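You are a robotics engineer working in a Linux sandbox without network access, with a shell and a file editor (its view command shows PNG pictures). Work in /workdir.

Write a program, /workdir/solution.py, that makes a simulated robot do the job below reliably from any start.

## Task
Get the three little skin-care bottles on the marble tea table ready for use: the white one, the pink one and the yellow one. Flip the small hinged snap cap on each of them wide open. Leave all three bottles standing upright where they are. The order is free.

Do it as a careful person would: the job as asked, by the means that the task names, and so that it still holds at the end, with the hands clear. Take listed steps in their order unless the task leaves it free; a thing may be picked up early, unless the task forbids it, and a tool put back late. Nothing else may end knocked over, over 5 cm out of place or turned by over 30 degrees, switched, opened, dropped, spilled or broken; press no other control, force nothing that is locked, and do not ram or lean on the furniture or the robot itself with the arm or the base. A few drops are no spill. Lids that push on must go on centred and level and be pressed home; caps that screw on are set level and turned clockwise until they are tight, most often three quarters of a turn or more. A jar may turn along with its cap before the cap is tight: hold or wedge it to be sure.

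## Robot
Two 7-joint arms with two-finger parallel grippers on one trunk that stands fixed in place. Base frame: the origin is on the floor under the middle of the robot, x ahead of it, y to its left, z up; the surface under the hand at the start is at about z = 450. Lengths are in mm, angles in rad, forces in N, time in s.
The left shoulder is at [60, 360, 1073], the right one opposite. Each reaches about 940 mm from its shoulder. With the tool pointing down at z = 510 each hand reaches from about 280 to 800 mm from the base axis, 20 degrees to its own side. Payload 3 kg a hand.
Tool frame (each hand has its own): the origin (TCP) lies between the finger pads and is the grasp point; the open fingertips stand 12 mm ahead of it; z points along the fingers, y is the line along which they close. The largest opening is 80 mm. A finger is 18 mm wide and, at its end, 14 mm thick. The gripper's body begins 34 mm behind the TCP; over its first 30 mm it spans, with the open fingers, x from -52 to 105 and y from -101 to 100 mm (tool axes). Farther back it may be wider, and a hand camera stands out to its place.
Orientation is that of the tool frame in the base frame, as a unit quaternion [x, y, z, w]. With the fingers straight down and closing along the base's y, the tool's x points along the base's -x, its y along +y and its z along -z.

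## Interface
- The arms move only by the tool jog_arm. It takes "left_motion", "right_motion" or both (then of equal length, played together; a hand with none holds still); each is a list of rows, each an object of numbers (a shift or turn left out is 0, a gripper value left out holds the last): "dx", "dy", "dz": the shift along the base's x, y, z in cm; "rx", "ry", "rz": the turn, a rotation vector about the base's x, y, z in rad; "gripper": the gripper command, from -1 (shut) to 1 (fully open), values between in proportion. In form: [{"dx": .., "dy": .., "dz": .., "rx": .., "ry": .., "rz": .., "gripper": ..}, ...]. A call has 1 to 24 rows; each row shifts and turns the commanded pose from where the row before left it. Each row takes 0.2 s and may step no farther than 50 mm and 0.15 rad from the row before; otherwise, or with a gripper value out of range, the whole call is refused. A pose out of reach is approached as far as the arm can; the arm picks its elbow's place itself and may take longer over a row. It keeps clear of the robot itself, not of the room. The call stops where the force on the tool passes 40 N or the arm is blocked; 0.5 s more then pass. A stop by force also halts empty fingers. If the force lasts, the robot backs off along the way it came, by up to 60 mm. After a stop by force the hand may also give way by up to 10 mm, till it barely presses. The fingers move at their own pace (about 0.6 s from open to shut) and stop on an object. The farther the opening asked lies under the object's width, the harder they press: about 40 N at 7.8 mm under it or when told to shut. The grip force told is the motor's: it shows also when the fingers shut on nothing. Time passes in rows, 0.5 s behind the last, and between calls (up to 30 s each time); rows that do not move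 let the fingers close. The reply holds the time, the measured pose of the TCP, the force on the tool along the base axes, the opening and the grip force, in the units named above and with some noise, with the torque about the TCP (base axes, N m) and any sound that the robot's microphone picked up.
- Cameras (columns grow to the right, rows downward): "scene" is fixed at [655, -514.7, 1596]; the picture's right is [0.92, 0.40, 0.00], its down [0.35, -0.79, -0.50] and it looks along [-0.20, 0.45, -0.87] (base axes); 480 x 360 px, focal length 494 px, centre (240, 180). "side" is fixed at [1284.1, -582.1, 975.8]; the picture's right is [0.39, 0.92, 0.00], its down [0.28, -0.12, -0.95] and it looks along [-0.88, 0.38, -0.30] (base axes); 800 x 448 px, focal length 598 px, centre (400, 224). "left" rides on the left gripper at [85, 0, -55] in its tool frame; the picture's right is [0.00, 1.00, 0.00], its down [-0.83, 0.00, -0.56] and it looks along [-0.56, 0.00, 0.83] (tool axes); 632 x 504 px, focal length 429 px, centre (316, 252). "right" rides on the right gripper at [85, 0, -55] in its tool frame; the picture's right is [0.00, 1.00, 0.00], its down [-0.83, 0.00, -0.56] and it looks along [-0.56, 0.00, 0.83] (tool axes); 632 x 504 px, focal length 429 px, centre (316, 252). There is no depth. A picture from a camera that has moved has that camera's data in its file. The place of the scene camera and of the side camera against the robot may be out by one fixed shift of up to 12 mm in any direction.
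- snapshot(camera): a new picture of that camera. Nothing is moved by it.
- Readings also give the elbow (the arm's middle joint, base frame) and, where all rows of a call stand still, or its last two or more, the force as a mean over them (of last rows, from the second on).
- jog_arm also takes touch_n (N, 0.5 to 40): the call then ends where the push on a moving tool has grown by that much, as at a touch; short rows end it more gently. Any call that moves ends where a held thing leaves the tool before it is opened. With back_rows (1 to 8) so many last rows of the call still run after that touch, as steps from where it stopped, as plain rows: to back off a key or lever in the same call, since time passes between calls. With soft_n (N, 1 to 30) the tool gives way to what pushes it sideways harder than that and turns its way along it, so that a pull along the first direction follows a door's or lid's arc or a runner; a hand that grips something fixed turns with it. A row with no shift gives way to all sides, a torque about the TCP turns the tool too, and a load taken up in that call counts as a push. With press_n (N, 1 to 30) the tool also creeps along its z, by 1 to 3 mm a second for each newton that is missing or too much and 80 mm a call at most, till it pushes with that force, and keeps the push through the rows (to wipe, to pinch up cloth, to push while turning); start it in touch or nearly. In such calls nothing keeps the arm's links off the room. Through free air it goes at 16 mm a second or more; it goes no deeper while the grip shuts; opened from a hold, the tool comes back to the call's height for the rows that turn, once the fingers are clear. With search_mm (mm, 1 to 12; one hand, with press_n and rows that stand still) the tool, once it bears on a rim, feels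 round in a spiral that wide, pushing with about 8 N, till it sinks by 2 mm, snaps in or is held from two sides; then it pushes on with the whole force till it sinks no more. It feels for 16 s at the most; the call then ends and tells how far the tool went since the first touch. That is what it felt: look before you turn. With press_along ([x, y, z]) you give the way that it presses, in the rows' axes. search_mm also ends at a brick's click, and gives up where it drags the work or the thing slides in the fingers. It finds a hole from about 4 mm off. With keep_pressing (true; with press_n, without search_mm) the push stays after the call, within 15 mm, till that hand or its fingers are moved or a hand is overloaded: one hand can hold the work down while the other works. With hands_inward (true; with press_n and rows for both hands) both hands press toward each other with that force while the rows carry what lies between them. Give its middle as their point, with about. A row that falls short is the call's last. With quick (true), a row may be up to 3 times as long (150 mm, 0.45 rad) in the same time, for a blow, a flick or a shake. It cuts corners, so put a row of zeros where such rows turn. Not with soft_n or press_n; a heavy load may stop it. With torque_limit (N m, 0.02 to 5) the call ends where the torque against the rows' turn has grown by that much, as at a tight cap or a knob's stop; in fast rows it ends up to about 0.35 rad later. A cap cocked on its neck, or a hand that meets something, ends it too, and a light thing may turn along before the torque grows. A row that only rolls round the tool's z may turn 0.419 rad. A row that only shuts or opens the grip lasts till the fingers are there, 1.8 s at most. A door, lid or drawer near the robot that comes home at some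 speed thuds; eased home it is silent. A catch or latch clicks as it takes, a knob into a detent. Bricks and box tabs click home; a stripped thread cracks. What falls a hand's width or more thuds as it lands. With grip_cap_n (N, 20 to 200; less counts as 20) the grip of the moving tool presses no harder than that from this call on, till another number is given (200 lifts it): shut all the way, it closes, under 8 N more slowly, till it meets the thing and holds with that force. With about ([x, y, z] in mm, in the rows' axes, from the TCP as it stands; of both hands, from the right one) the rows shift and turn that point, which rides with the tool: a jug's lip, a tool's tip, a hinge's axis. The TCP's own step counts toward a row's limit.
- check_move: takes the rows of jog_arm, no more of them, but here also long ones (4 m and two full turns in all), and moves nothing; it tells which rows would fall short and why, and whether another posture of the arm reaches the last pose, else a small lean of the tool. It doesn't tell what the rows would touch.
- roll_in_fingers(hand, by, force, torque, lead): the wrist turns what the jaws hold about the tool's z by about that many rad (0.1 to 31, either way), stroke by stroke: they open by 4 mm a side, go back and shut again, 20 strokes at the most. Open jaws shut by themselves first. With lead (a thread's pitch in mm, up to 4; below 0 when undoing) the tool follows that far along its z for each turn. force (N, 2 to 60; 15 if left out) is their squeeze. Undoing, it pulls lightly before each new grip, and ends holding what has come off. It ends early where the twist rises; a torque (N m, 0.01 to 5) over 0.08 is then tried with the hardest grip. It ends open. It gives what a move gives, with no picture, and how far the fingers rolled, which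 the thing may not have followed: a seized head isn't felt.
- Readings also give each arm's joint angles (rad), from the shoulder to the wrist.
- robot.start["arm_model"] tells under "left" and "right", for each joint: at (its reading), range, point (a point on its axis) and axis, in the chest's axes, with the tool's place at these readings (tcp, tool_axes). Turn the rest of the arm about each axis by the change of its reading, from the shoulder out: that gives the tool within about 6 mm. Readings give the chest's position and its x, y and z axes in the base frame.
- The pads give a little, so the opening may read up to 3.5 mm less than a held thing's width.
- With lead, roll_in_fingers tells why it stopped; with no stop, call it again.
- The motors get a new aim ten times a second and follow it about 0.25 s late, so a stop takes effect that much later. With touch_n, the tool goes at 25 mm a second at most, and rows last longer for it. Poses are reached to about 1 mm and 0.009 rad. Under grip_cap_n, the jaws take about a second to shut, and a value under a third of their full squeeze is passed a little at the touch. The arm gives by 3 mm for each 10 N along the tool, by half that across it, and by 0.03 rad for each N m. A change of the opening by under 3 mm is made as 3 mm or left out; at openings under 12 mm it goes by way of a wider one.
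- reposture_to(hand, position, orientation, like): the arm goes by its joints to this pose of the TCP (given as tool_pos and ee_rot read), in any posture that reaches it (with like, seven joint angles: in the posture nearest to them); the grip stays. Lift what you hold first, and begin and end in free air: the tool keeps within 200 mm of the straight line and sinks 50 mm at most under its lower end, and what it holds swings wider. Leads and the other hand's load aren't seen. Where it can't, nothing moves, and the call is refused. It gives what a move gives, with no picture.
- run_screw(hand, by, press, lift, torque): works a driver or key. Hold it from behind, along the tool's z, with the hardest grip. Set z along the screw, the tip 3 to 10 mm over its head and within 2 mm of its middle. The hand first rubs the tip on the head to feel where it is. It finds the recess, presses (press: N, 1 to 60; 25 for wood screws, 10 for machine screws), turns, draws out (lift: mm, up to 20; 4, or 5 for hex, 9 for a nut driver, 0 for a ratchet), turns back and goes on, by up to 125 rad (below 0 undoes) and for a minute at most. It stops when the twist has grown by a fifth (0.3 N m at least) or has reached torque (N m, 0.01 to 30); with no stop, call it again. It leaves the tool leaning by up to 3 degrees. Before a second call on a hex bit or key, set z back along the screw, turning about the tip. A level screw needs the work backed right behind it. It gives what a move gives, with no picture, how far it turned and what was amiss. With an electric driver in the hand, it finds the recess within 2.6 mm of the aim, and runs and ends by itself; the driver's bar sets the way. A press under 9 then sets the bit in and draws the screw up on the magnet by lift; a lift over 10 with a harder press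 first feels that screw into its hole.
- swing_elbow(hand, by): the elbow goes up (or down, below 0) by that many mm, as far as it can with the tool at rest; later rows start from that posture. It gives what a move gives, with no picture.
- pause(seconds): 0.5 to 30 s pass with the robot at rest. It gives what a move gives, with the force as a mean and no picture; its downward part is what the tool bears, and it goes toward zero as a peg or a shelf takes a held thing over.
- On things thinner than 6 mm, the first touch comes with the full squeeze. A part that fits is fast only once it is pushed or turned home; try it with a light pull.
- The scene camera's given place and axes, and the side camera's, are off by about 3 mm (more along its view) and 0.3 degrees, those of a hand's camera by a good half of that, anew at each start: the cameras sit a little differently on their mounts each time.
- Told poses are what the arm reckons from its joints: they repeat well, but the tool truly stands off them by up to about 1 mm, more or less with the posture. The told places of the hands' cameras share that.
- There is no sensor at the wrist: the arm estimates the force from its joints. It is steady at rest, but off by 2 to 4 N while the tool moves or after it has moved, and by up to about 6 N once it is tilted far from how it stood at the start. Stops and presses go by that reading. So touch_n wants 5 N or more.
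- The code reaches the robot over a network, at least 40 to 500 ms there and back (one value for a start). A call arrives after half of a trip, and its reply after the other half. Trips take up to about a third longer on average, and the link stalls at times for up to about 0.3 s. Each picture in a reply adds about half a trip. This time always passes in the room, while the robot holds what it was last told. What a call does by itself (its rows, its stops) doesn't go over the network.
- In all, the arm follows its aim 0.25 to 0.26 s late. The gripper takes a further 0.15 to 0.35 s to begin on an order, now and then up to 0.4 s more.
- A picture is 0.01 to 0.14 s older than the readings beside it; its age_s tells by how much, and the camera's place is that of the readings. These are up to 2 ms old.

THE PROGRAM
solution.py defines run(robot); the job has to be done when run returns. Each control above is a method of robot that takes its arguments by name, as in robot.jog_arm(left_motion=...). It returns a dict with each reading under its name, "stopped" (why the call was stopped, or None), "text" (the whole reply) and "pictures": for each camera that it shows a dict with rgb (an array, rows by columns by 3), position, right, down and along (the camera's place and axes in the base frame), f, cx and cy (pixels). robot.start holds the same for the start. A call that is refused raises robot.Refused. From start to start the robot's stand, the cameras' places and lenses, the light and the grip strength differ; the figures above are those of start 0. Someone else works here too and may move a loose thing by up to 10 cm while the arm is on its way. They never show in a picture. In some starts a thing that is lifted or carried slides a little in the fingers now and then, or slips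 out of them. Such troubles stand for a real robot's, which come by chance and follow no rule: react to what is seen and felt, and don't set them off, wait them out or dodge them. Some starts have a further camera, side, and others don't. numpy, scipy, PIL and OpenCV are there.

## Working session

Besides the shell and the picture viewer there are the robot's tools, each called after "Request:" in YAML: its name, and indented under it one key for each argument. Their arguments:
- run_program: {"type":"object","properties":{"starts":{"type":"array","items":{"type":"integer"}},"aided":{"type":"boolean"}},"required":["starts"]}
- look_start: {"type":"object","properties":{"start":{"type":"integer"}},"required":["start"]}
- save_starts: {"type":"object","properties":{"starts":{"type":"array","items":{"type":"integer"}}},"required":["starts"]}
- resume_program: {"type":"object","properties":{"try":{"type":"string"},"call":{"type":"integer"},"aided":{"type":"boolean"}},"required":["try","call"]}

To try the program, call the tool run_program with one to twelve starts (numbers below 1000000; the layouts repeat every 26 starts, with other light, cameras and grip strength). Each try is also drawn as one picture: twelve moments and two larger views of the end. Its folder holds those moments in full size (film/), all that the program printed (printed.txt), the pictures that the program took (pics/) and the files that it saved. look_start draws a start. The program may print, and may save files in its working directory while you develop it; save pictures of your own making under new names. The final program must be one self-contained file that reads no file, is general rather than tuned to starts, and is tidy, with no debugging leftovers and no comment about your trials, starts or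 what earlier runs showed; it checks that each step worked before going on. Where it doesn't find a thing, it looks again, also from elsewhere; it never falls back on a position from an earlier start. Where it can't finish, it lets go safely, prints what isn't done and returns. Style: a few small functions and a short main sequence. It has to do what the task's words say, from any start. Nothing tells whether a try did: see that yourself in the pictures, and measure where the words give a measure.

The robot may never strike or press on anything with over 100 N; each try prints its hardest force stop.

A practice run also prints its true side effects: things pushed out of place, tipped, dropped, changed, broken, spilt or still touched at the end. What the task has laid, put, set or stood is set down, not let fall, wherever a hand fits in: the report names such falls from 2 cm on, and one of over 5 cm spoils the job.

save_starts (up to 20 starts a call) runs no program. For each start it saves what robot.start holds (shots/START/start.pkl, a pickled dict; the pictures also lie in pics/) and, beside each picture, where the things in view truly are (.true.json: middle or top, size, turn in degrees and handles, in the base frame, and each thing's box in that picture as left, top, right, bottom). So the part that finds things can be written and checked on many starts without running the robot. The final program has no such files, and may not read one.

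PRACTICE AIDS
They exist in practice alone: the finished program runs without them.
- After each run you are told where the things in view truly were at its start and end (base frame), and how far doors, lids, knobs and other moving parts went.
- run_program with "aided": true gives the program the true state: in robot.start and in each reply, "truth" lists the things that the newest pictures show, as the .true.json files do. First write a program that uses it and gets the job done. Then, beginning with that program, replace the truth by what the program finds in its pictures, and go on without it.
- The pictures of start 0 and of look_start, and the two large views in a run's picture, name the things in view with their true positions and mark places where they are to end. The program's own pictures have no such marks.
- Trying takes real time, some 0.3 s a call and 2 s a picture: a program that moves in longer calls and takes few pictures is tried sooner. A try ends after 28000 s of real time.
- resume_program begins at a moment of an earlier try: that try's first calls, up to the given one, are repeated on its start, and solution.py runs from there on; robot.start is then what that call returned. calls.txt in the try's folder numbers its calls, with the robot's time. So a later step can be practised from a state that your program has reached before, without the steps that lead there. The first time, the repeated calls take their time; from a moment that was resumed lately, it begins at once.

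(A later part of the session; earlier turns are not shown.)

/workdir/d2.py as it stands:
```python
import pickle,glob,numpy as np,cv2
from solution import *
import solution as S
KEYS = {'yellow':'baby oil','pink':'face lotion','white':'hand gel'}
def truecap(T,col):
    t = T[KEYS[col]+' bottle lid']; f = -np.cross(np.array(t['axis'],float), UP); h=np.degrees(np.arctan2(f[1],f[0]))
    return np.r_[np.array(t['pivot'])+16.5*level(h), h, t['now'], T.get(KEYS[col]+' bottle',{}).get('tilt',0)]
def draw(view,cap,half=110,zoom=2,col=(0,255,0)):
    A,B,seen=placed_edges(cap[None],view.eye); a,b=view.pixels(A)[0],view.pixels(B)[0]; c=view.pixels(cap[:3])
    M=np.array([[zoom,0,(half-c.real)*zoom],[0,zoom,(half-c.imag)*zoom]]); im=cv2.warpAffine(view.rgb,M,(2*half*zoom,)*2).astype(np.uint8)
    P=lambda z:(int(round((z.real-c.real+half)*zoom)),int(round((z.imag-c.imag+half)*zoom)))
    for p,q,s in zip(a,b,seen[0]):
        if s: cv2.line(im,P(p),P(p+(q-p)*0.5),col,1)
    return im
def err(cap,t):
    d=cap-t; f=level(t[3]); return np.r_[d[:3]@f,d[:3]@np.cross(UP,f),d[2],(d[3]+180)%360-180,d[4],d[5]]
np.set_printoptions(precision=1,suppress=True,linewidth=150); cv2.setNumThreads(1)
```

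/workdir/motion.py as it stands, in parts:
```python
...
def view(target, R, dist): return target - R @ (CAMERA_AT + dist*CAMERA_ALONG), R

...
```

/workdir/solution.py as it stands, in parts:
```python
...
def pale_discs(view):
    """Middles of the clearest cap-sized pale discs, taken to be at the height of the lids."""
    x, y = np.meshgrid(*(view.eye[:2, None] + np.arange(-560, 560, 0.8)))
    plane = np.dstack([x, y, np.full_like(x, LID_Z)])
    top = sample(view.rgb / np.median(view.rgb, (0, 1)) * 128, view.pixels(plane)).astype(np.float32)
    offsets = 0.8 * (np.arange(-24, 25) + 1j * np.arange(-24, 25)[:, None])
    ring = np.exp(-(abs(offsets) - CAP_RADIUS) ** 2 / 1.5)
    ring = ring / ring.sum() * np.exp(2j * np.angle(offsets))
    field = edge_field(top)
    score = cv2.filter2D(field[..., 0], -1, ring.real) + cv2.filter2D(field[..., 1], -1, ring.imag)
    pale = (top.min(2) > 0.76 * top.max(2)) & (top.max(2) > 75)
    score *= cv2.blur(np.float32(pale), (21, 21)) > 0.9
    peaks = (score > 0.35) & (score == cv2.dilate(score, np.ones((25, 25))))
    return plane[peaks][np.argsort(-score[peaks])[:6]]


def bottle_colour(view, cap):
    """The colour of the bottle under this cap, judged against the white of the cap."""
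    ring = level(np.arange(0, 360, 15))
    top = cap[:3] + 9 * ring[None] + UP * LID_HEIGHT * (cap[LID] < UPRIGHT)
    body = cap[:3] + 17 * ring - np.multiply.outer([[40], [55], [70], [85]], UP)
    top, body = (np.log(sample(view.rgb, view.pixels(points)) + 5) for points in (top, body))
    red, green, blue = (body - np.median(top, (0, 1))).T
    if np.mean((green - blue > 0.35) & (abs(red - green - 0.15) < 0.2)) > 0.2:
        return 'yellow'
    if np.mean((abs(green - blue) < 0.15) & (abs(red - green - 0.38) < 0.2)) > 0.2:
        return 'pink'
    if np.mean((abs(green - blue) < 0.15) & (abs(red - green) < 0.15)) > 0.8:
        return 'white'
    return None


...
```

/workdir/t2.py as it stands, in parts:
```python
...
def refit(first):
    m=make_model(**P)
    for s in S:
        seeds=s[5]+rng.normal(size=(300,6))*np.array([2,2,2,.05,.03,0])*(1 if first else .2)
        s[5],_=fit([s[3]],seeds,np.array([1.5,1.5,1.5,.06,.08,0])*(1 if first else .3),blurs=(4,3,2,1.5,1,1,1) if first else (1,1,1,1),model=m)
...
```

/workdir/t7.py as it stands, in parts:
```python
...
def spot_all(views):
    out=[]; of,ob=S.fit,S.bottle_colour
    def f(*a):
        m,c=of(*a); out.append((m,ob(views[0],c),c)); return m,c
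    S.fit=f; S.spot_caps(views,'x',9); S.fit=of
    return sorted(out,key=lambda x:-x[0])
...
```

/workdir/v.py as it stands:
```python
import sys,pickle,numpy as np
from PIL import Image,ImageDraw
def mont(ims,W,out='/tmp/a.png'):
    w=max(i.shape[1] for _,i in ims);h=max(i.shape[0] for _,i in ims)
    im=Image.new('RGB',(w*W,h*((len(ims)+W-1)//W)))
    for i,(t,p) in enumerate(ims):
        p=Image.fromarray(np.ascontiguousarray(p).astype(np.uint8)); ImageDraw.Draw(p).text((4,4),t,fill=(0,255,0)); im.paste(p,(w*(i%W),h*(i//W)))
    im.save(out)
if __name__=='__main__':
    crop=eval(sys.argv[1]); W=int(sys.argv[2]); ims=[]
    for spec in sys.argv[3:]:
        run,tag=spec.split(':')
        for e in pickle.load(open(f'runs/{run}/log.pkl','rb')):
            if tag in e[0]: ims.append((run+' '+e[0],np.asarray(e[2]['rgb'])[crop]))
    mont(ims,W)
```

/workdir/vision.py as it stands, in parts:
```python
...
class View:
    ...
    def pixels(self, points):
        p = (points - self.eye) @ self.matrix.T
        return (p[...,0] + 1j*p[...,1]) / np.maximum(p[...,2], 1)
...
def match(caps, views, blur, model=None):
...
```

```bash
cd /workdir && python - <<'E'
import pickle,numpy as np
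from v import mont
np.set_printoptions(precision=2,suppress=True,linewidth=150)
R=pickle.load(open('/tmp/R.pkl','rb'))
best={}
for r in R:
    if r['who']: best.setdefault((r['run'],r['k'],r['who']),r)
for kind in ('survey','inspect'):
  for who in ('white','pink','yellow'):
    r=[x for x in best.values() if x['who']==who and x['kind']==kind and (kind=='survey' or who in x['tag'])]
    print(kind,who,len(r),np.percentile([x['s'] for x in r],[0,10,50]),'heading bad',sum(abs(x['err'][3])>10 for x in r),'colour bad',sum(x['colour']!=who for x in r))
    print(np.percentile([x['feats'] for x in r],[0,100],axis=0))
bad=sorted([x for x in R if not x['who'] and x['colour']=='white' and x['s']>0.42],key=lambda x:-x['s']-(x['kind']=='inspect'))
print(len(bad))
for i,x in enumerate(bad[:40]): print(i,x['kind'],round(x['s'],2),x['cap'][:3].round(),x['feats'])
mont([('%d %s %.2f'%(i,x['kind'],x['s']),x['im']) for i,x in enumerate(bad[:40])],10)
E
```

```text
survey white 37 [0.43 0.46 0.56] heading bad 8 colour bad 0
[[-0.11 -0.04  0.27  0.01 -0.9  -0.74 -0.54]
 [-0.02 -0.01  0.54  0.31 -0.47 -0.3  -0.05]]
survey pink 21 [0.7  0.73 0.81] heading bad 8 colour bad 0
[[-0.06 -0.04  0.21  0.02 -1.08 -0.84 -0.58]
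 [-0.02 -0.01  0.42  0.04 -0.41 -0.06  0.13]]
survey yellow 20 [0.72 0.74 0.8 ] heading bad 6 colour bad 0
[[-0.05 -0.04  0.24  0.01 -0.77 -0.4  -0.11]
 [-0.02 -0.02  0.38  0.18 -0.24  0.02  0.17]]
inspect white 12 [0.6  0.62 0.7 ] heading bad 0 colour bad 0
[[-0.07 -0.03  0.26  0.01 -0.69 -0.38 -0.1 ]
 [-0.05 -0.02  0.36  0.02 -0.36 -0.18  0.03]]
inspect pink 8 [0.72 0.73 0.91] heading bad 0 colour bad 0
[[-0.08 -0.05  0.36  0.02 -1.11 -0.7  -0.38]
 [-0.05 -0.03  0.52  0.03 -0.69 -0.51 -0.11]]
inspect yellow 12 [0.66 0.75 0.9 ] heading bad 0 colour bad 0
[[-0.04 -0.03  0.19  0.01 -0.21 -0.09  0.03]
 [-0.03 -0.02  0.27  0.03 -0.05  0.06  0.27]]
63
0 inspect 0.57 [ 696. -126.  569.] [-0.02 -0.   -0.14  0.18 -0.41 -0.32 -0.16]
1 inspect 0.56 [ 694. -223.  568.] [-0.03 -0.   -0.15  0.16 -0.32 -0.26 -0.12]
2 inspect 0.55 [ 690. -172.  569.] [-0.02 -0.02 -0.13  0.18 -0.45 -0.34 -0.13]
3 inspect 0.54 [ 692. -130.  579.] [-0.01 -0.02 -0.11  0.15 -0.38 -0.3  -0.13]
4 inspect 0.54 [ 687. -178.  573.] [-0.03 -0.   -0.22  0.18 -0.52 -0.41 -0.21]
5 inspect 0.53 [ 686. -177.  575.] [-0.01 -0.   -0.29  0.15 -0.49 -0.42 -0.17]
6 inspect 0.52 [ 691. -128.  577.] [-0.02 -0.02 -0.09  0.16 -0.31 -0.26 -0.15]
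7 inspect 0.5 [ 694. -131.  565.] [-0.04 -0.01 -0.13  0.19 -0.46 -0.38 -0.16]
8 inspect 0.47 [ 688. -176.  581.] [-0.05 -0.02 -0.1   0.2  -0.57 -0.41 -0.17]
9 inspect 0.46 [ 686. -224.  579.] [ 0.02 -0.02 -0.24  0.12 -0.29 -0.15 -0.1 ]
10 inspect 0.45 [ 688. -133.  584.] [ 0.01 -0.02 -0.19  0.13 -0.24 -0.16 -0.1 ]
11 inspect 0.42 [950. -38. 562.] [-0.05 -0.05 -0.45  0.01  0.55  0.62  0.63]
12 inspect 0.42 [ 963. -107.  574.] [-0.06 -0.04 -0.14  0.2  -0.09  0.33  0.4 ]
13 survey 0.71 [414. -53. 572.] [ 0.18 -0.13  0.41  0.15 -1.1  -0.66 -0.23]
14 survey 0.69 [ 810. -387.  566.] [-0.08 -0.04  0.23  0.09 -1.36 -0.29 -0.03]
15 survey 0.68 [415. -96. 574.] [ 0.13 -0.11  0.26  0.17 -0.73 -0.5  -0.24]
16 survey 0.68 [ 415. -106.  601.] [ 0.11 -0.1   0.34  0.12 -0.86 -0.75 -0.63]
17 survey 0.66 [910.  37. 564.] [-0.03 -0.01  0.27  0.01 -0.47 -0.33 -0.2 ]
18 survey 0.65 [ 881. -554.  571.] [-0.02 -0.01  0.44  0.05 -1.   -0.03  0.02]
19 survey 0.64 [ 803. -388.  571.] [-0.07 -0.04  0.24  0.09 -1.35 -0.42 -0.05]
20 survey 0.63 [ 399. -100.  583.] [ 0.13 -0.11  0.06  0.16 -0.42 -0.29 -0.11]
21 survey 0.62 [ 414. -108.  603.] [ 0.13 -0.16  0.35  0.12 -0.71 -0.59 -0.51]
22 survey 0.61 [ 861. -450.  600.] [-0.04 -0.    0.43  0.04 -0.64 -0.06  0.01]
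23 survey 0.6 [723. -16. 610.] [-0.03 -0.04 -0.46  0.03  0.58  0.63  0.67]
24 survey 0.59 [ 880. -462.  596.] [-0.03  0.01  0.27  0.3  -0.18  0.03  0.07]
25 survey 0.59 [752. -21. 594.] [-0.04 -0.04 -0.34  0.02  0.52  0.57  0.62]
26 survey 0.58 [ 920. -401.  570.] [-0.03 -0.    0.32  0.02 -0.73 -0.22 -0.11]
27 survey 0.58 [729. -21. 597.] [-0.05 -0.05 -0.4   0.03  0.55  0.59  0.62]
28 survey 0.57 [1016.   70.  625.] [-0.11 -0.02  0.41  0.56 -0.74 -0.71  0.05]
29 survey 0.57 [1015.   47.  624.] [-0.11 -0.03  0.51  0.64 -0.78 -0.76 -0.14]
30 survey 0.57 [730.  -9. 600.] [-0.03 -0.03 -0.41  0.03  0.55  0.61  0.64]
31 survey 0.56 [427. 329. 589.] [-0.04 -0.04 -0.28  0.05  0.34  0.38  0.4 ]
32 survey 0.56 [ 263. -209.  591.] [-0.02 -0.04  0.4   0.03 -0.36 -0.16 -0.08]
33 survey 0.54 [ 338. -131.  591.] [ 0.02 -0.   -0.29  0.02 -0.18 -0.01  0.02]
34 survey 0.54 [529. 414. 571.] [ 0.01 -0.01  0.04  0.22  0.14  0.16  0.17]
35 survey 0.54 [ 855. -520.  574.] [-0.03  0.    0.4   0.04 -0.52 -0.05  0.02]
36 survey 0.54 [ 869. -523.  558.] [-0.04  0.    0.44  0.02 -0.7  -0.09 -0.  ]
37 survey 0.54 [1081.  107.  575.] [-0.06 -0.03 -0.09  0.04 -0.04  0.01  0.56]
38 survey 0.53 [434. 296. 592.] [-0.04 -0.04 -0.39  0.07  0.42  0.46  0.48]
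39 survey 0.53 [1021.   43.  586.] [-0.16 -0.07  0.59  0.   -0.66 -0.01 -0.  ]
```

View /tmp/a.png

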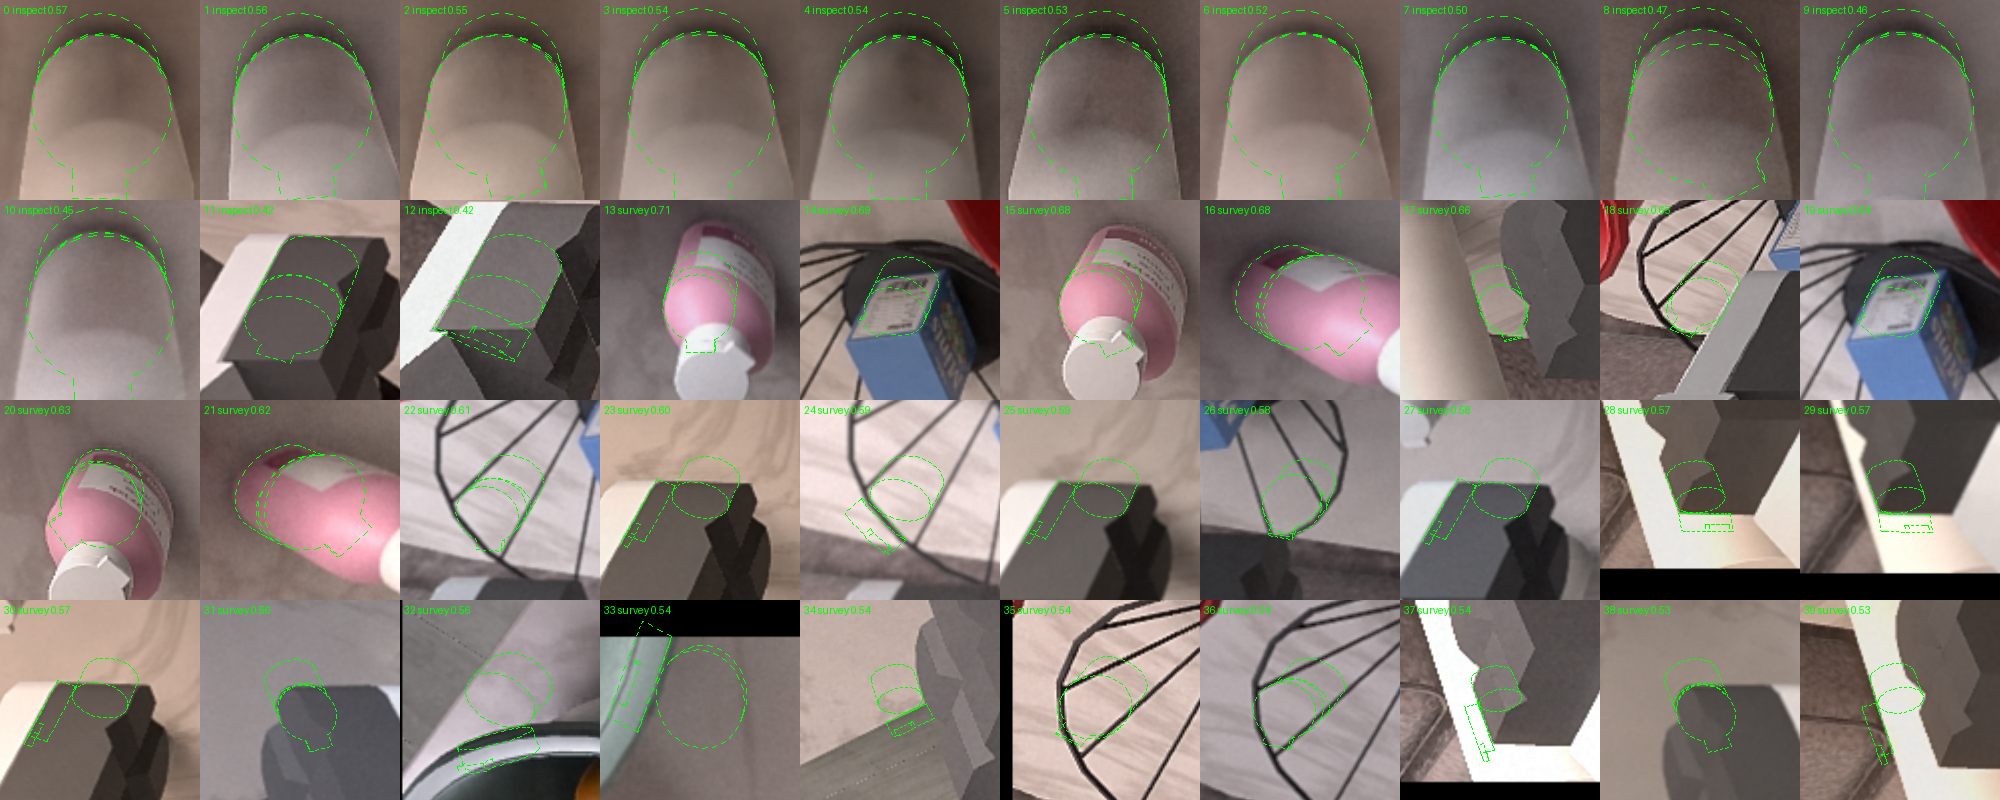

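```bash
cd /workdir && python - <<'E'
s=open('solution.py').read()
s=s.replace('''    """The colour of the bottle under this cap, judged against the white of the cap."""''','''    """The colour of the bottle under this cap, judged against the cap; None unless that is white."""''')
s=s.replace('''    red, green, blue = (body - np.median(top, (0, 1))).T
''','''    white = np.median(top, (0, 1))
    red, green, blue = white - np.log(np.median(view.rgb, (0, 1)) + 5)
    if green < 0 or red - green > 0.06:
        return None
    red, green, blue = (body - white).T
''')
s=s.replace("(top.max(2) > 75)","(top.max(2) > 100)")
open('solution.py','w').write(s)
E
```

```text
(no output)
```

Request:
run_program:
  starts: [100,101,102]

```text
start 100: the program ran to its end; ended at 327 s after 164 calls; force stops 0; side effects: none; picture: runs/017_start100/film.png
truly, at the start (base frame, mm): hand gel bottle lid middle [715.0, -140.0, 593.0], turned to -0.0 degrees (shut 0.0, open 150.0); face lotion bottle lid middle [429.0, -30.0, 593.0], turned to -0.0 degrees (shut 0.0, open 150.0); baby oil bottle lid middle [449.0, 170.0, 583.0], turned to -0.0 degrees (shut 0.0, open 150.0); water flask cap middle [790.0, -650.0, 730.0], turned 145.0 degrees; baby oil bottle middle [450.0, 170.0, 514.0], turned -90.0 degrees; snack tub middle [665.0, -535.0, 618.0], turned 145.0 degrees; water flask middle [790.0, -650.0, 597.0], turned 145.0 degrees; face lotion bottle middle [430.0, -30.0, 519.0], turned -90.0 degrees; wipes pack middle [900.0, 350.0, 487.0], turned 180.0 degrees; food tub lid middle [665.0, -535.0, 542.0], turned 145.0 degrees
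truly, at the end (base frame, mm): hand gel bottle lid middle [696.0, -167.0, 593.0], turned to 150.0 degrees (shut 0.0, open 150.0); face lotion bottle lid middle [475.0, -31.0, 594.0], turned to 146.7 degrees (shut 0.0, open 150.0); baby oil bottle lid middle [484.0, 170.0, 583.0], turned to 150.0 degrees (shut 0.0, open 150.0); snack tub middle [665.0, -535.0, 618.0], turned 145.0 degrees; water flask cap middle [790.0, -650.0, 730.0], turned 145.0 degrees; food tub lid middle [665.0, -535.0, 542.0], turned 145.0 degrees; fruit bowl middle [395.0, -330.0, 509.0], turned 145.0 degrees; mandarin middle [421.0, -366.0, 477.0], turned -130.0 degrees; remote control middle [641.0, -293.0, 565.0], turned 145.0 degrees
truly, parts that move: hand gel bottle lid turns from 0 (shut) to 150 (open) degrees: -0 at the start, -0 to 150 on the way, 150 at the end; face lotion bottle lid turns from 0 (shut) to 150 (open) degrees: -0 at the start, -0 to 146.7 on the way, 146.7 at the end; baby oil bottle lid turns from 0 (shut) to 150 (open) degrees: -0 at the start, -0 to 150 on the way, 150 at the end
white bottle: right hand to [ 692. -141.]
  the lid stands at 0 degrees
  the lid stands at 22 degrees
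  the lid stands at 66 degrees
  the lid stands at 149 degrees
pink bottle: left hand to [429. -33.]
  the lid stands at 0 degrees
  the lid stands at 6 degrees
  the lid stands at 31 degrees
  the lid stands at 66 degrees
  the lid stands at 147 degrees
yellow bottle: right hand to [452. 169.]
  the lid stands at 1 degrees
  the lid stands at 23 degrees
  the lid stands at 69 degrees
  the lid stands at 149 degrees
All three caps are wide open.

start 101: the program ran to its end; ended at 292 s after 167 calls; force stops 0; side effects: none; picture: runs/017_start101/film.png
truly, at the start (base frame, mm): hand gel bottle lid middle [715.0, -140.0, 593.0], turned to -0.0 degrees (shut 0.0, open 150.0); face lotion bottle lid middle [429.0, -30.0, 593.0], turned to -0.0 degrees (shut 0.0, open 150.0); baby oil bottle lid middle [449.0, 170.0, 583.0], turned to -0.0 degrees (shut 0.0, open 150.0); remote control middle [641.0, -293.0, 565.0], turned 145.0 degrees; snack tub middle [680.0, -320.0, 530.0], turned 145.0 degrees; snack tub middle [665.0, -535.0, 618.0], turned 145.0 degrees; food tub lid middle [665.0, -535.0, 542.0], turned 145.0 degrees; hand gel bottle middle [715.0, -140.0, 519.0], turned 145.0 degrees; baby oil bottle middle [450.0, 170.0, 514.0], turned -90.0 degrees; fruit bowl middle [395.0, -330.0, 509.0], turned 145.0 degrees; mandarin middle [415.0, -290.0, 477.0], turned -80.0 degrees; mandarin middle [421.0, -366.0, 477.0], turned -130.0 degrees; food tub middle [665.0, -535.0, 497.0], turned 145.0 degrees; water flask cap middle [790.0, -650.0, 730.0], turned 145.0 degrees; mandarin middle [353.0, -335.0, 477.0], turned 180.0 degrees; face lotion bottle middle [430.0, -30.0, 519.0], turned -90.0 degrees
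truly, at the end (base frame, mm): hand gel bottle lid middle [696.0, -168.0, 593.0], turned to 150.0 degrees (shut 0.0, open 150.0); face lotion bottle lid middle [463.0, -30.0, 593.0], turned to 148.6 degrees (shut 0.0, open 150.0); baby oil bottle lid middle [484.0, 170.0, 584.0], turned to 147.2 degrees (shut 0.0, open 150.0); snack tub middle [665.0, -535.0, 618.0], turned 145.0 degrees; water flask cap middle [790.0, -650.0, 730.0], turned 145.0 degrees; food tub lid middle [665.0, -535.0, 542.0], turned 145.0 degrees; fruit bowl middle [395.0, -330.0, 509.0], turned 145.0 degrees; mandarin middle [421.0, -366.0, 477.0], turned -130.0 degrees; remote control middle [641.0, -293.0, 565.0], turned 145.0 degrees
truly, parts that move: hand gel bottle lid turns from 0 (shut) to 150 (open) degrees: -0 at the start, -0 to 150 on the way, 150 at the end; face lotion bottle lid turns from 0 (shut) to 150 (open) degrees: -0 at the start, -0 to 148.6 on the way, 148.6 at the end; baby oil bottle lid turns from 0 (shut) to 150 (open) degrees: -0 at the start, -0 to 147.2 on the way, 147.2 at the end
white bottle: right hand to [ 699. -140.]
  no such bottle stands here
white bottle: left hand to [ 699. -140.]
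  it found no way there; nothing moved
white bottle: right hand to [ 714. -140.]
  the lid stands at 0 degrees
  the lid stands at 53 degrees
  the lid stands at 68 degrees
  the lid stands at 150 degrees
pink bottle: left hand to [427. -33.]
  the lid stands at 0 degrees
  the lid stands at 42 degrees
  the lid stands at 67 degrees
  the lid stands at 150 degrees
yellow bottle: right hand to [447. 165.]
  the lid stands at 2 degrees
  the lid stands at 27 degrees
  the lid stands at 69 degrees
  the lid stands at 147 degrees
All three caps are wide open.

start 102: the program ran to its end; ended at 275 s after 167 calls; force stops 0; side effects: none; picture: runs/017_start102/film.png
truly, at the start (base frame, mm): hand gel bottle lid middle [715.0, -140.0, 593.0], turned to -0.0 degrees (shut 0.0, open 150.0); face lotion bottle lid middle [429.0, -30.0, 593.0], turned to -0.0 degrees (shut 0.0, open 150.0); baby oil bottle lid middle [449.0, 170.0, 583.0], turned to -0.0 degrees (shut 0.0, open 150.0); remote control middle [641.0, -293.0, 565.0], turned 145.0 degrees; baby oil bottle middle [450.0, 170.0, 514.0], turned -90.0 degrees; snack tub middle [680.0, -320.0, 530.0], turned 145.0 degrees; fruit bowl middle [395.0, -330.0, 509.0], turned 145.0 degrees; face lotion bottle middle [430.0, -30.0, 519.0], turned -90.0 degrees; hand gel bottle middle [715.0, -140.0, 519.0], turned 145.0 degrees; mandarin middle [421.0, -366.0, 477.0], turned -130.0 degrees; snack tub middle [665.0, -535.0, 618.0], turned 145.0 degrees; wipes pack middle [900.0, 350.0, 487.0], turned 180.0 degrees
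truly, at the end (base frame, mm): hand gel bottle lid middle [693.0, -170.0, 593.0], turned to 150.0 degrees (shut 0.0, open 150.0); face lotion bottle lid middle [464.0, -31.0, 594.0], turned to 147.4 degrees (shut 0.0, open 150.0); baby oil bottle lid middle [484.0, 170.0, 583.0], turned to 150.0 degrees (shut 0.0, open 150.0); snack tub middle [665.0, -535.0, 618.0], turned 145.0 degrees; water flask cap middle [790.0, -650.0, 730.0], turned 145.0 degrees; food tub lid middle [665.0, -535.0, 542.0], turned 145.0 degrees; fruit bowl middle [395.0, -330.0, 509.0], turned 145.0 degrees; mandarin middle [421.0, -366.0, 477.0], turned -130.0 degrees; remote control middle [641.0, -293.0, 565.0], turned 145.0 degrees
truly, parts that move: hand gel bottle lid turns from 0 (shut) to 150 (open) degrees: -0 at the start, -0 to 150 on the way, 150 at the end; face lotion bottle lid turns from 0 (shut) to 150 (open) degrees: -0 at the start, -0 to 147.4 on the way, 147.4 at the end; baby oil bottle lid turns from 0 (shut) to 150 (open) degrees: -0 at the start, -0 to 150 on the way, 150 at the end
white bottle: right hand to [ 702. -140.]
  the lid stands at 1 degrees
  the lid stands at 0 degrees
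  the lid stands at 25 degrees
  the lid stands at 72 degrees
  the lid stands at 150 degrees
pink bottle: left hand to [432. -31.]
  the lid stands at 2 degrees
  the lid stands at 20 degrees
  the lid stands at 70 degrees
  the lid stands at 147 degrees
yellow bottle: right hand to [455. 174.]
  the lid stands at 0 degrees
  the lid stands at 24 degrees
  the lid stands at 77 degrees
  the lid stands at 150 degrees
All three caps are wide open.
```

```bash
cd /workdir && ls runs/017_start100/pics | grep png | tr '\n' ' '; echo; cat runs/017_start100/pics/$(ls runs/017_start100/pics | grep json | tail -1); cat > rp.py <<'E'
from d2 import *; from v import mont; import json,os
from PIL import Image
def pics(run):
    out=[]
    for f in sorted(glob.glob(f'runs/{run}/pics/*.png')):
        if 'scene' in f or 'side' in f or '/000_' in f: continue
        j=json.load(open(f[:-4]+'.json')); j['rgb']=np.asarray(Image.open(f).convert('RGB')); out.append((os.path.basename(f)[:-4],j))
    return out
E
sed -n 1,200p runs/017_start100/calls.txt | awk '{printf "%s:%s:%s ", $1,$2,$4}'
```

```text
000_left.png 000_right.png 000_scene.png 000_side.png 006_right.png 011_right.png 014_right.png 019_right.png 029_right.png 031_right.png 034_right.png 042_right.png 052_right.png 063_right.png 067_right.png 075_left.png 077_left.png 082_left.png 090_left.png 098_left.png 107_left.png 109_left.png 111_left.png 118_left.png 128_left.png 137_left.png 143_right.png 148_right.png 150_right.png 155_right.png 163_right.png 165_right.png 167_right.png 175_right.png 185_right.png 194_right.png 
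{"position": [432.4, 84.8, 693.7], "right": [-0.9649, 0.0123, -0.2625], "down": [-0.1378, 0.8269, 0.5452], "along": [0.2238, 0.5622, -0.7961], "f": 428.6, "cx": 316.0, "cy": 252.0, "age_s": 0.11}1:1.0:jog_arm 2:3.7:reposture_to 3:4.8:jog_arm 4:8.3:reposture_to 5:8.7:snapshot 6:14.4:jog_arm 7:17.3:reposture_to 8:19.1:jog_arm 9:19.5:snapshot 10:22.4:jog_arm 11:22.8:snapshot 12:31.0:check_move 13:32.4:jog_arm 14:33.7:jog_arm 15:34.1:snapshot 16:35.7:check_move 17:37.3:jog_arm 18:40.4:jog_arm 19:42.4:jog_arm 20:44.9:jog_arm 21:47.6:jog_arm 22:47.9:snapshot 23:51.9:jog_arm 24:52.3:snapshot 25:56.3:jog_arm 26:56.6:snapshot 27:60.1:jog_arm 28:62.2:jog_arm 29:63.4:jog_arm 30:64.5:jog_arm 31:64.9:check_move 32:66.5:jog_arm 33:66.9:snapshot 34:68.6:check_move 35:70.2:jog_arm 36:73.1:jog_arm 37:77.2:jog_arm 38:79.2:jog_arm 39:79.6:check_move 40:81.2:jog_arm 41:81.5:snapshot 42:83.3:check_move 43:83.7:check_move 44:85.2:jog_arm 45:88.1:jog_arm 46:92.8:jog_arm 47:94.8:jog_arm 48:95.2:check_move 49:96.8:jog_arm 50:97.2:snapshot 51:100.2:jog_arm 52:103.6:reposture_to 53:103.9:snapshot 54:109.9:jog_arm 55:112.9:reposture_to 56:114.8:jog_arm 57:117.8:reposture_to 58:119.7:jog_arm 59:120.0:snapshot 60:122.9:jog_arm 61:123.3:snapshot 62:132.2:check_move 63:133.6:jog_arm 64:134.9:jog_arm 65:135.3:snapshot 66:137.0:check_move 67:138.5:jog_arm 68:141.6:jog_arm 69:143.3:jog_arm 70:145.8:jog_arm 71:148.4:jog_arm 72:148.8:snapshot 73:152.2:jog_arm 74:153.5:jog_arm 75:155.2:jog_arm 76:156.2:jog_arm 77:156.6:check_move 78:158.2:jog_arm 79:158.6:snapshot 80:160.2:check_move 81:161.8:jog_arm 82:164.8:jog_arm 83:166.7:jog_arm 84:169.2:jog_arm 85:171.9:jog_arm 86:172.2:snapshot 87:176.2:jog_arm 88:176.5:snapshot 89:180.6:jog_arm 90:180.9:snapshot 91:184.3:jog_arm 92:186.0:jog_arm 93:187.2:jog_arm 94:187.6:check_move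 95:189.4:jog_arm 96:189.8:snapshot 97:191.4:check_move 98:193.0:jog_arm 99:195.9:jog_arm 100:200.0:jog_arm 101:202.0:jog_arm 102:202.4:check_move 103:204.0:jog_arm 104:204.4:snapshot 105:206.0:check_move 106:207.6:jog_arm 107:210.4:jog_arm 108:215.1:jog_arm 109:217.2:jog_arm 110:217.6:check_move 111:219.1:jog_arm 112:219.5:snapshot 113:222.4:jog_arm 114:225.8:reposture_to 115:226.8:jog_arm 116:229.2:reposture_to 117:229.6:snapshot 118:235.3:jog_arm 119:237.9:reposture_to 120:239.7:jog_arm 121:240.1:snapshot 122:243.0:jog_arm 123:243.4:snapshot 124:251.8:check_move 125:254.7:jog_arm 126:256.0:jog_arm 127:256.3:snapshot 128:258.0:check_move 129:259.6:jog_arm 130:262.6:jog_arm 131:264.8:jog_arm 132:267.3:jog_arm 133:270.1:jog_arm 134:270.4:snapshot 135:274.4:jog_arm 136:274.8:snapshot 137:278.6:jog_arm 138:279.0:snapshot 139:282.5:jog_arm 140:284.6:jog_arm 141:285.6:jog_arm 142:286.7:jog_arm 143:287.1:check_move 144:288.9:jog_arm 145:289.2:snapshot 146:290.9:check_move 147:292.5:jog_arm 148:295.4:jog_arm 149:299.5:jog_arm 150:301.5:jog_arm 151:301.9:check_move 152:303.5:jog_arm 153:304.6:jog_arm 154:304.9:snapshot 155:306.7:check_move 156:308.2:jog_arm 157:311.1:jog_arm 158:315.8:jog_arm 159:317.9:jog_arm 160:318.2:check_move 161:319.8:jog_arm 162:320.2:snapshot 163:323.5:jog_arm 164:327.0:reposture_to 
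```

View /workdir/runs/017_start100/film.png

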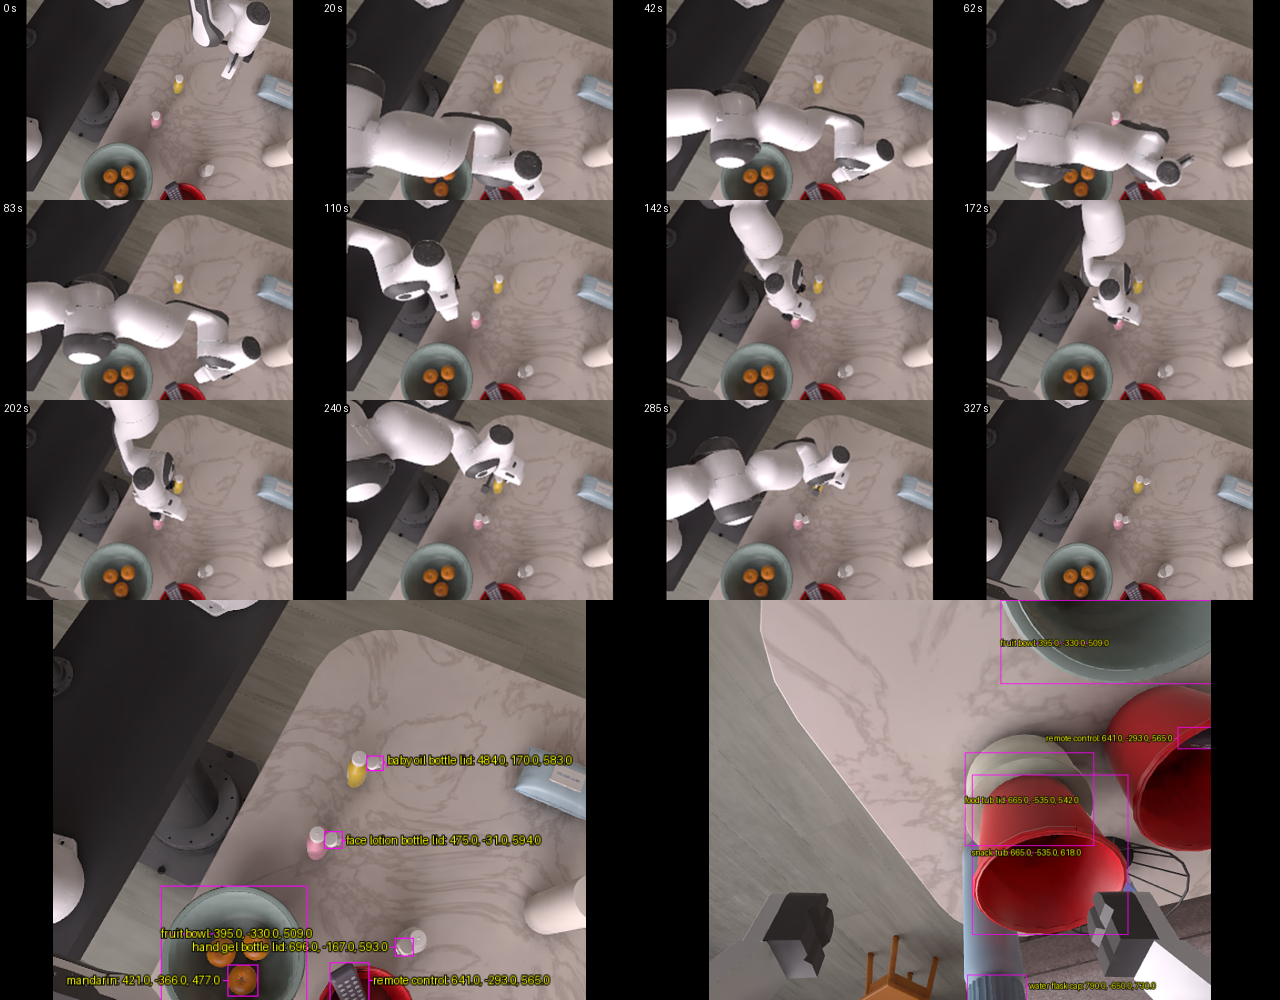

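```bash
cd /workdir && cat > t9.py <<'E'
from rp import *
import sys
T={'white':np.r_[715,-140,588,55,0,0.],'pink':np.r_[430,-30,588,180,0,0.],'yellow':np.r_[450,170,578,180,0,0.]}
ims=[]
for spec in sys.argv[1:]:
    run,col,a,b=spec.split(':'); P=pics(run); cap=T[col].copy()
    for n,j in P[int(a):int(b)]:
        v=View(j); held=np.linalg.norm(v.eye-cap[:3])<135
        try: c=refit(v,cap,3.5*held)
        except Trouble: c=cap; print('lost')
        print(run,n,'held' if held else '',err(c,T[col]),round(v.match(c[None],1)[0],2)); ims.append((run[4:]+' '+n,v.rgb[100:,116:516]))
        if not held: cap=c
mont(ims,5)
E
ls runs/017_start102/pics runs/017_start101/pics | grep png | tr '\n' ' '; python t9.py 017_start100:pink:12:19 017_start102:white:3:10
```

```text
000_left.png 000_right.png 000_scene.png 000_side.png 006_right.png 011_right.png 014_right.png 023_left.png 031_right.png 033_right.png 038_right.png 048_right.png 051_right.png 053_right.png 061_right.png 071_right.png 082_right.png 086_right.png 094_left.png 096_left.png 101_left.png 109_left.png 112_left.png 114_left.png 123_left.png 132_left.png 141_left.png 147_right.png 151_right.png 154_right.png 158_right.png 166_right.png 169_right.png 171_right.png 178_right.png 187_right.png 196_right.png 000_left.png 000_right.png 000_scene.png 000_side.png 006_right.png 011_right.png 014_right.png 019_right.png 028_right.png 036_right.png 045_right.png 047_right.png 050_right.png 058_right.png 068_right.png 080_right.png 084_right.png 092_left.png 094_left.png 101_left.png 110_left.png 112_left.png 114_left.png 122_left.png 131_left.png 141_left.png 146_right.png 151_right.png 153_right.png 158_right.png 166_right.png 168_right.png 170_right.png 178_right.png 187_right.png 196_right.png 017_start100 077_left  [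 0.6 -3.6  5.3 -0.9  0.1  0. ] 0.89
017_start100 082_left  [ 0.8 -3.   3.6 -0.6  0.   0. ] 0.98
017_start100 090_left held [ 0.1 -0.6  1.6 -2.5  4.   2.9] 1.02
017_start100 098_left  [-10.8  -2.6   3.3   0.4   6.5   0. ] 1.07
017_start100 107_left held [-12.   -0.2   2.6  -2.7   8.8   2.3] 1.01
017_start100 109_left held [-12.6   0.5   2.4  -2.2  18.7   1.6] 1.04
017_start100 111_left held [-13.5  -0.1   2.6  -0.2  27.2   1.8] 1.08
017_start102 019_right  [-1.9 -1.3 -2.5 -0.7  0.5  0. ] 0.9
017_start102 028_right held [-1.1 -4.8 -3.5  2.7 10.5 -2.8] 0.86
017_start102 036_right  [-5.2 -0.4 -2.3 -0.6  0.   0. ] 0.91
017_start102 045_right held [-3.7 -5.  -3.9 -0.4  0.   7.4] 0.84
017_start102 047_right held [-3.5 -2.9 -3.4  2.4 17.1 -0.3] 0.92
017_start102 050_right held [-3.4 -2.9 -3.7  1.6 26.4 -0.2] 0.92
017_start102 058_right  [-4.3 -0.9 -3.2  0.1 25.1  0. ] 1.08
```

View /tmp/a.png

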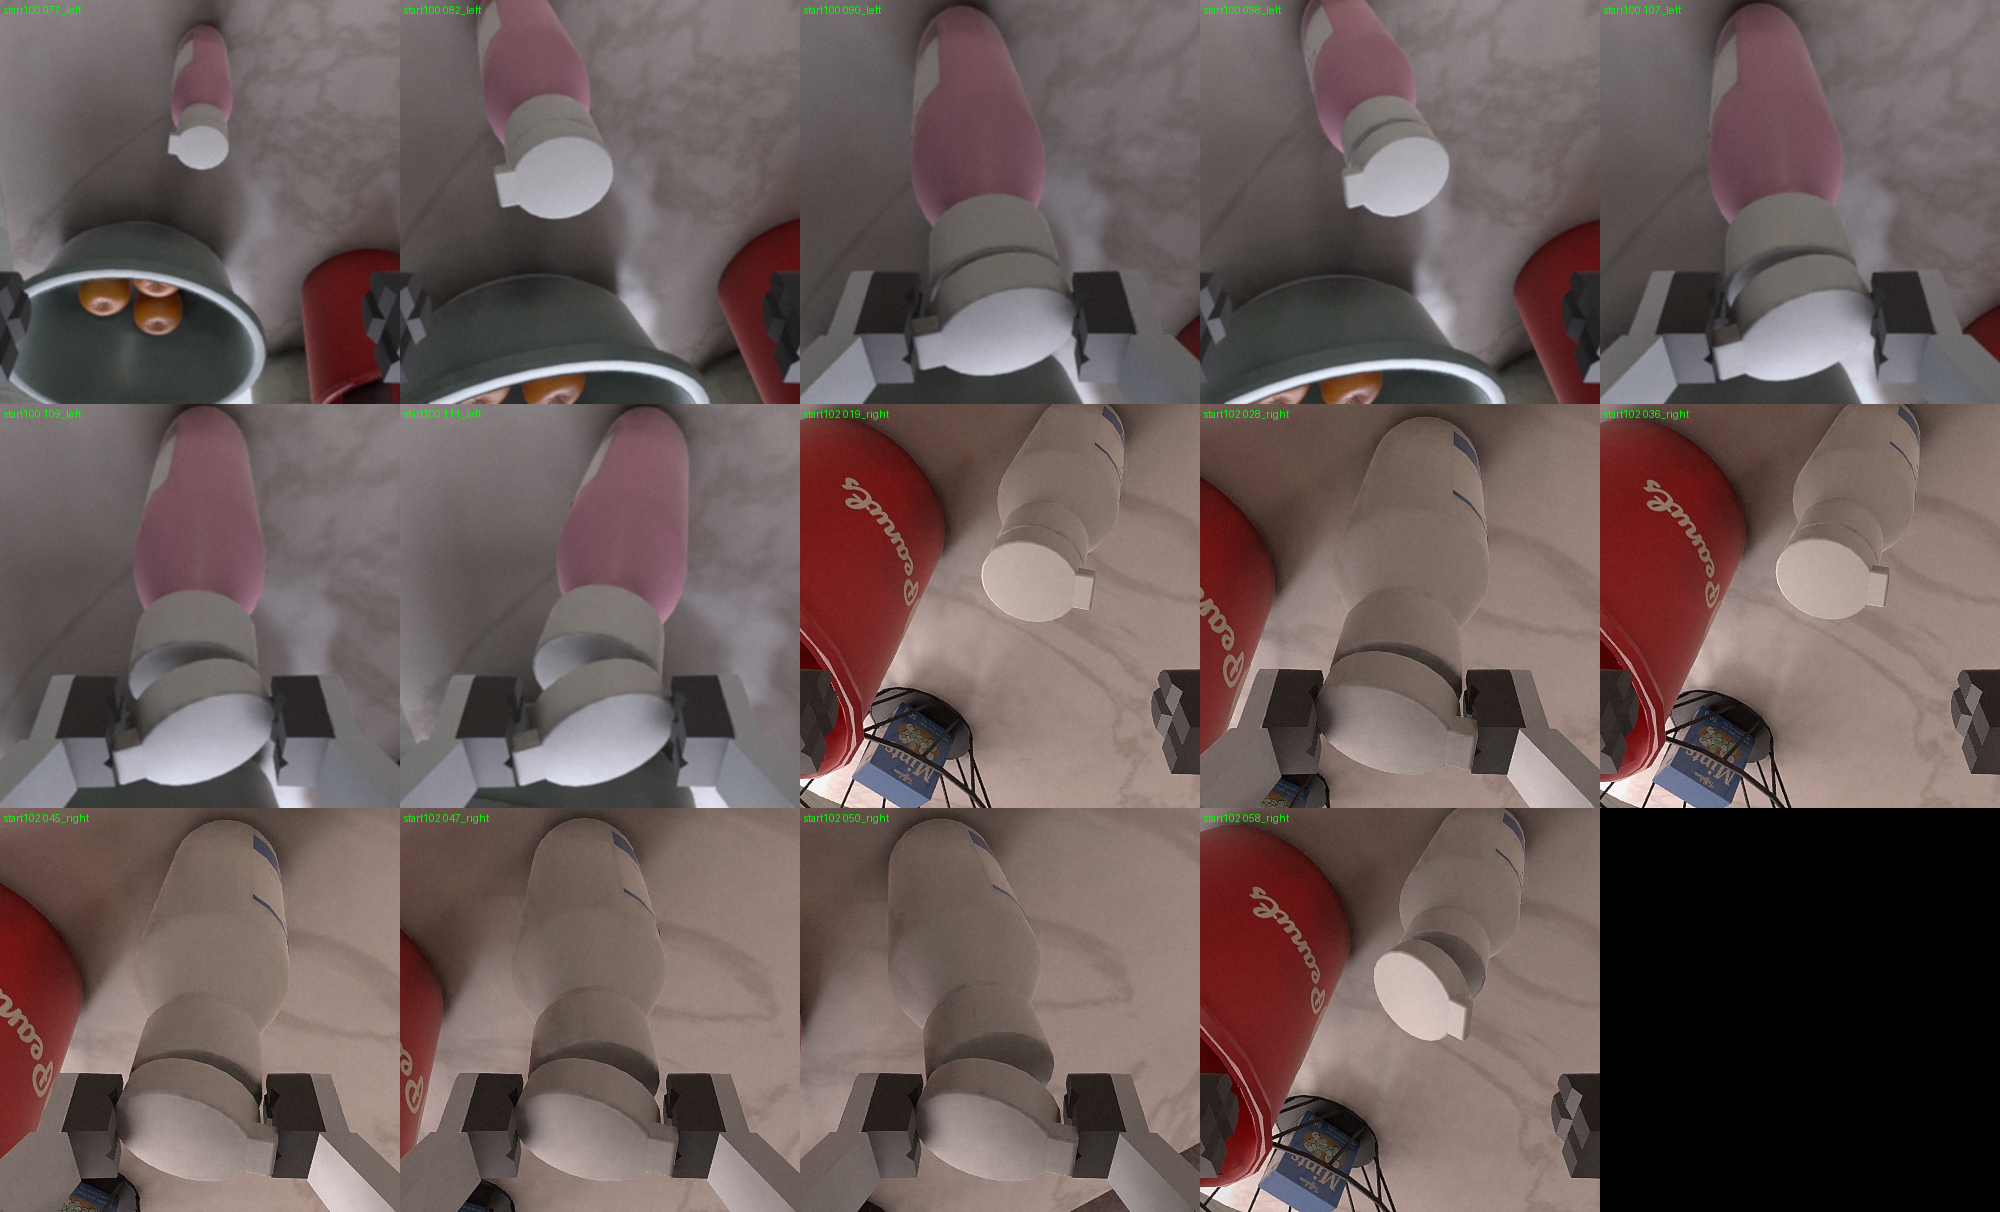

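```bash
cd /workdir && cat > t10.py <<'E'
from rp import *; from t7 import spot_all
import sys
ims=[]
for spec in sys.argv[1:]:
    run,*idx=spec.split(':'); P=pics(run); vs=[View(P[int(i)][1]) for i in idx]
    print(spec); res=spot_all(vs)
    for m,col,c in res: print('  ',round(m,2),col,c)
    for i,v in zip(idx,vs):
        im=v.rgb.copy()
        for m,col,c in res:
            p=v.pixels(c[:3]); cv2.circle(im,(int(p.real),int(p.imag)),35,(0,255,0),1)
        ims.append((run+' '+P[int(i)][0],im))
mont(ims,3)
E
python t10.py 017_start101:0 017_start101:1:2 017_start101:3 017_start101:4:5
```

```text
017_start101:0
   0.83 pink [423.6 -36.3 606.7  33.9  34.6   0. ]
   0.71 yellow [445.7 162.1 588.  180.6   0.    0. ]
   0.71 yellow [445.5 161.7 588.6 180.    0.    0. ]
   0.58 white [ 698.5 -140.3  601.4   55.3    0.     0. ]
   0.44 None [528.8 416.5 570.5 262.5  31.3   0. ]
   0.22 white [ 625.  -195.   576.5   12.4  134.4    0. ]
017_start101:1:2
   0.51 white [ 716.5 -140.4  594.4    7.7    0.5    0. ]
   0.38 None [905.8 -72.6 616.6  36.4   0.    0. ]
   0.27 None [1024.5  -27.1  607.7  117.4    0.     0. ]
   0.26 None [1065.3  -16.3  589.8  280.8    1.8    0. ]
   0.22 white [884.   45.2 602.8 114.9  91.2   0. ]
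   0.19 white [602.4 177.7 585.4 195.1  65.2   0. ]
017_start101:3
   0.89 yellow [445.4 168.  587.4 178.5   1.6   0. ]
   0.88 yellow [437.6 167.3 589.3  10.8  19.8   0. ]
   0.73 pink [429.3 -29.7 590.7 180.5   0.    0. ]
   0.58 white [ 714.  -140.5  598.4  326.3  146.5    0. ]
   0.53 None [ 858.7 -330.2  572.5  277.4  142.6    0. ]
   0.08 white [445.4 247.8 595.2  55.6 138.6   0. ]
017_start101:4:5
   0.53 white [ 716.5 -141.2  591.7   60.3    0.     0. ]
   0.32 None [ 620.7 -223.4  557.4  104.9    4.4    0. ]
   0.3 None [1068.   -27.7  598.7  113.2    0.     0. ]
   0.24 None [1033.9  -33.1  611.2  116.4    4.7    0. ]
   0.21 white [619.  193.3 583.3 197.1  59.5   0. ]
   0.18 white [935.9 103.9 570.4  50.3   6.9   0. ]
```

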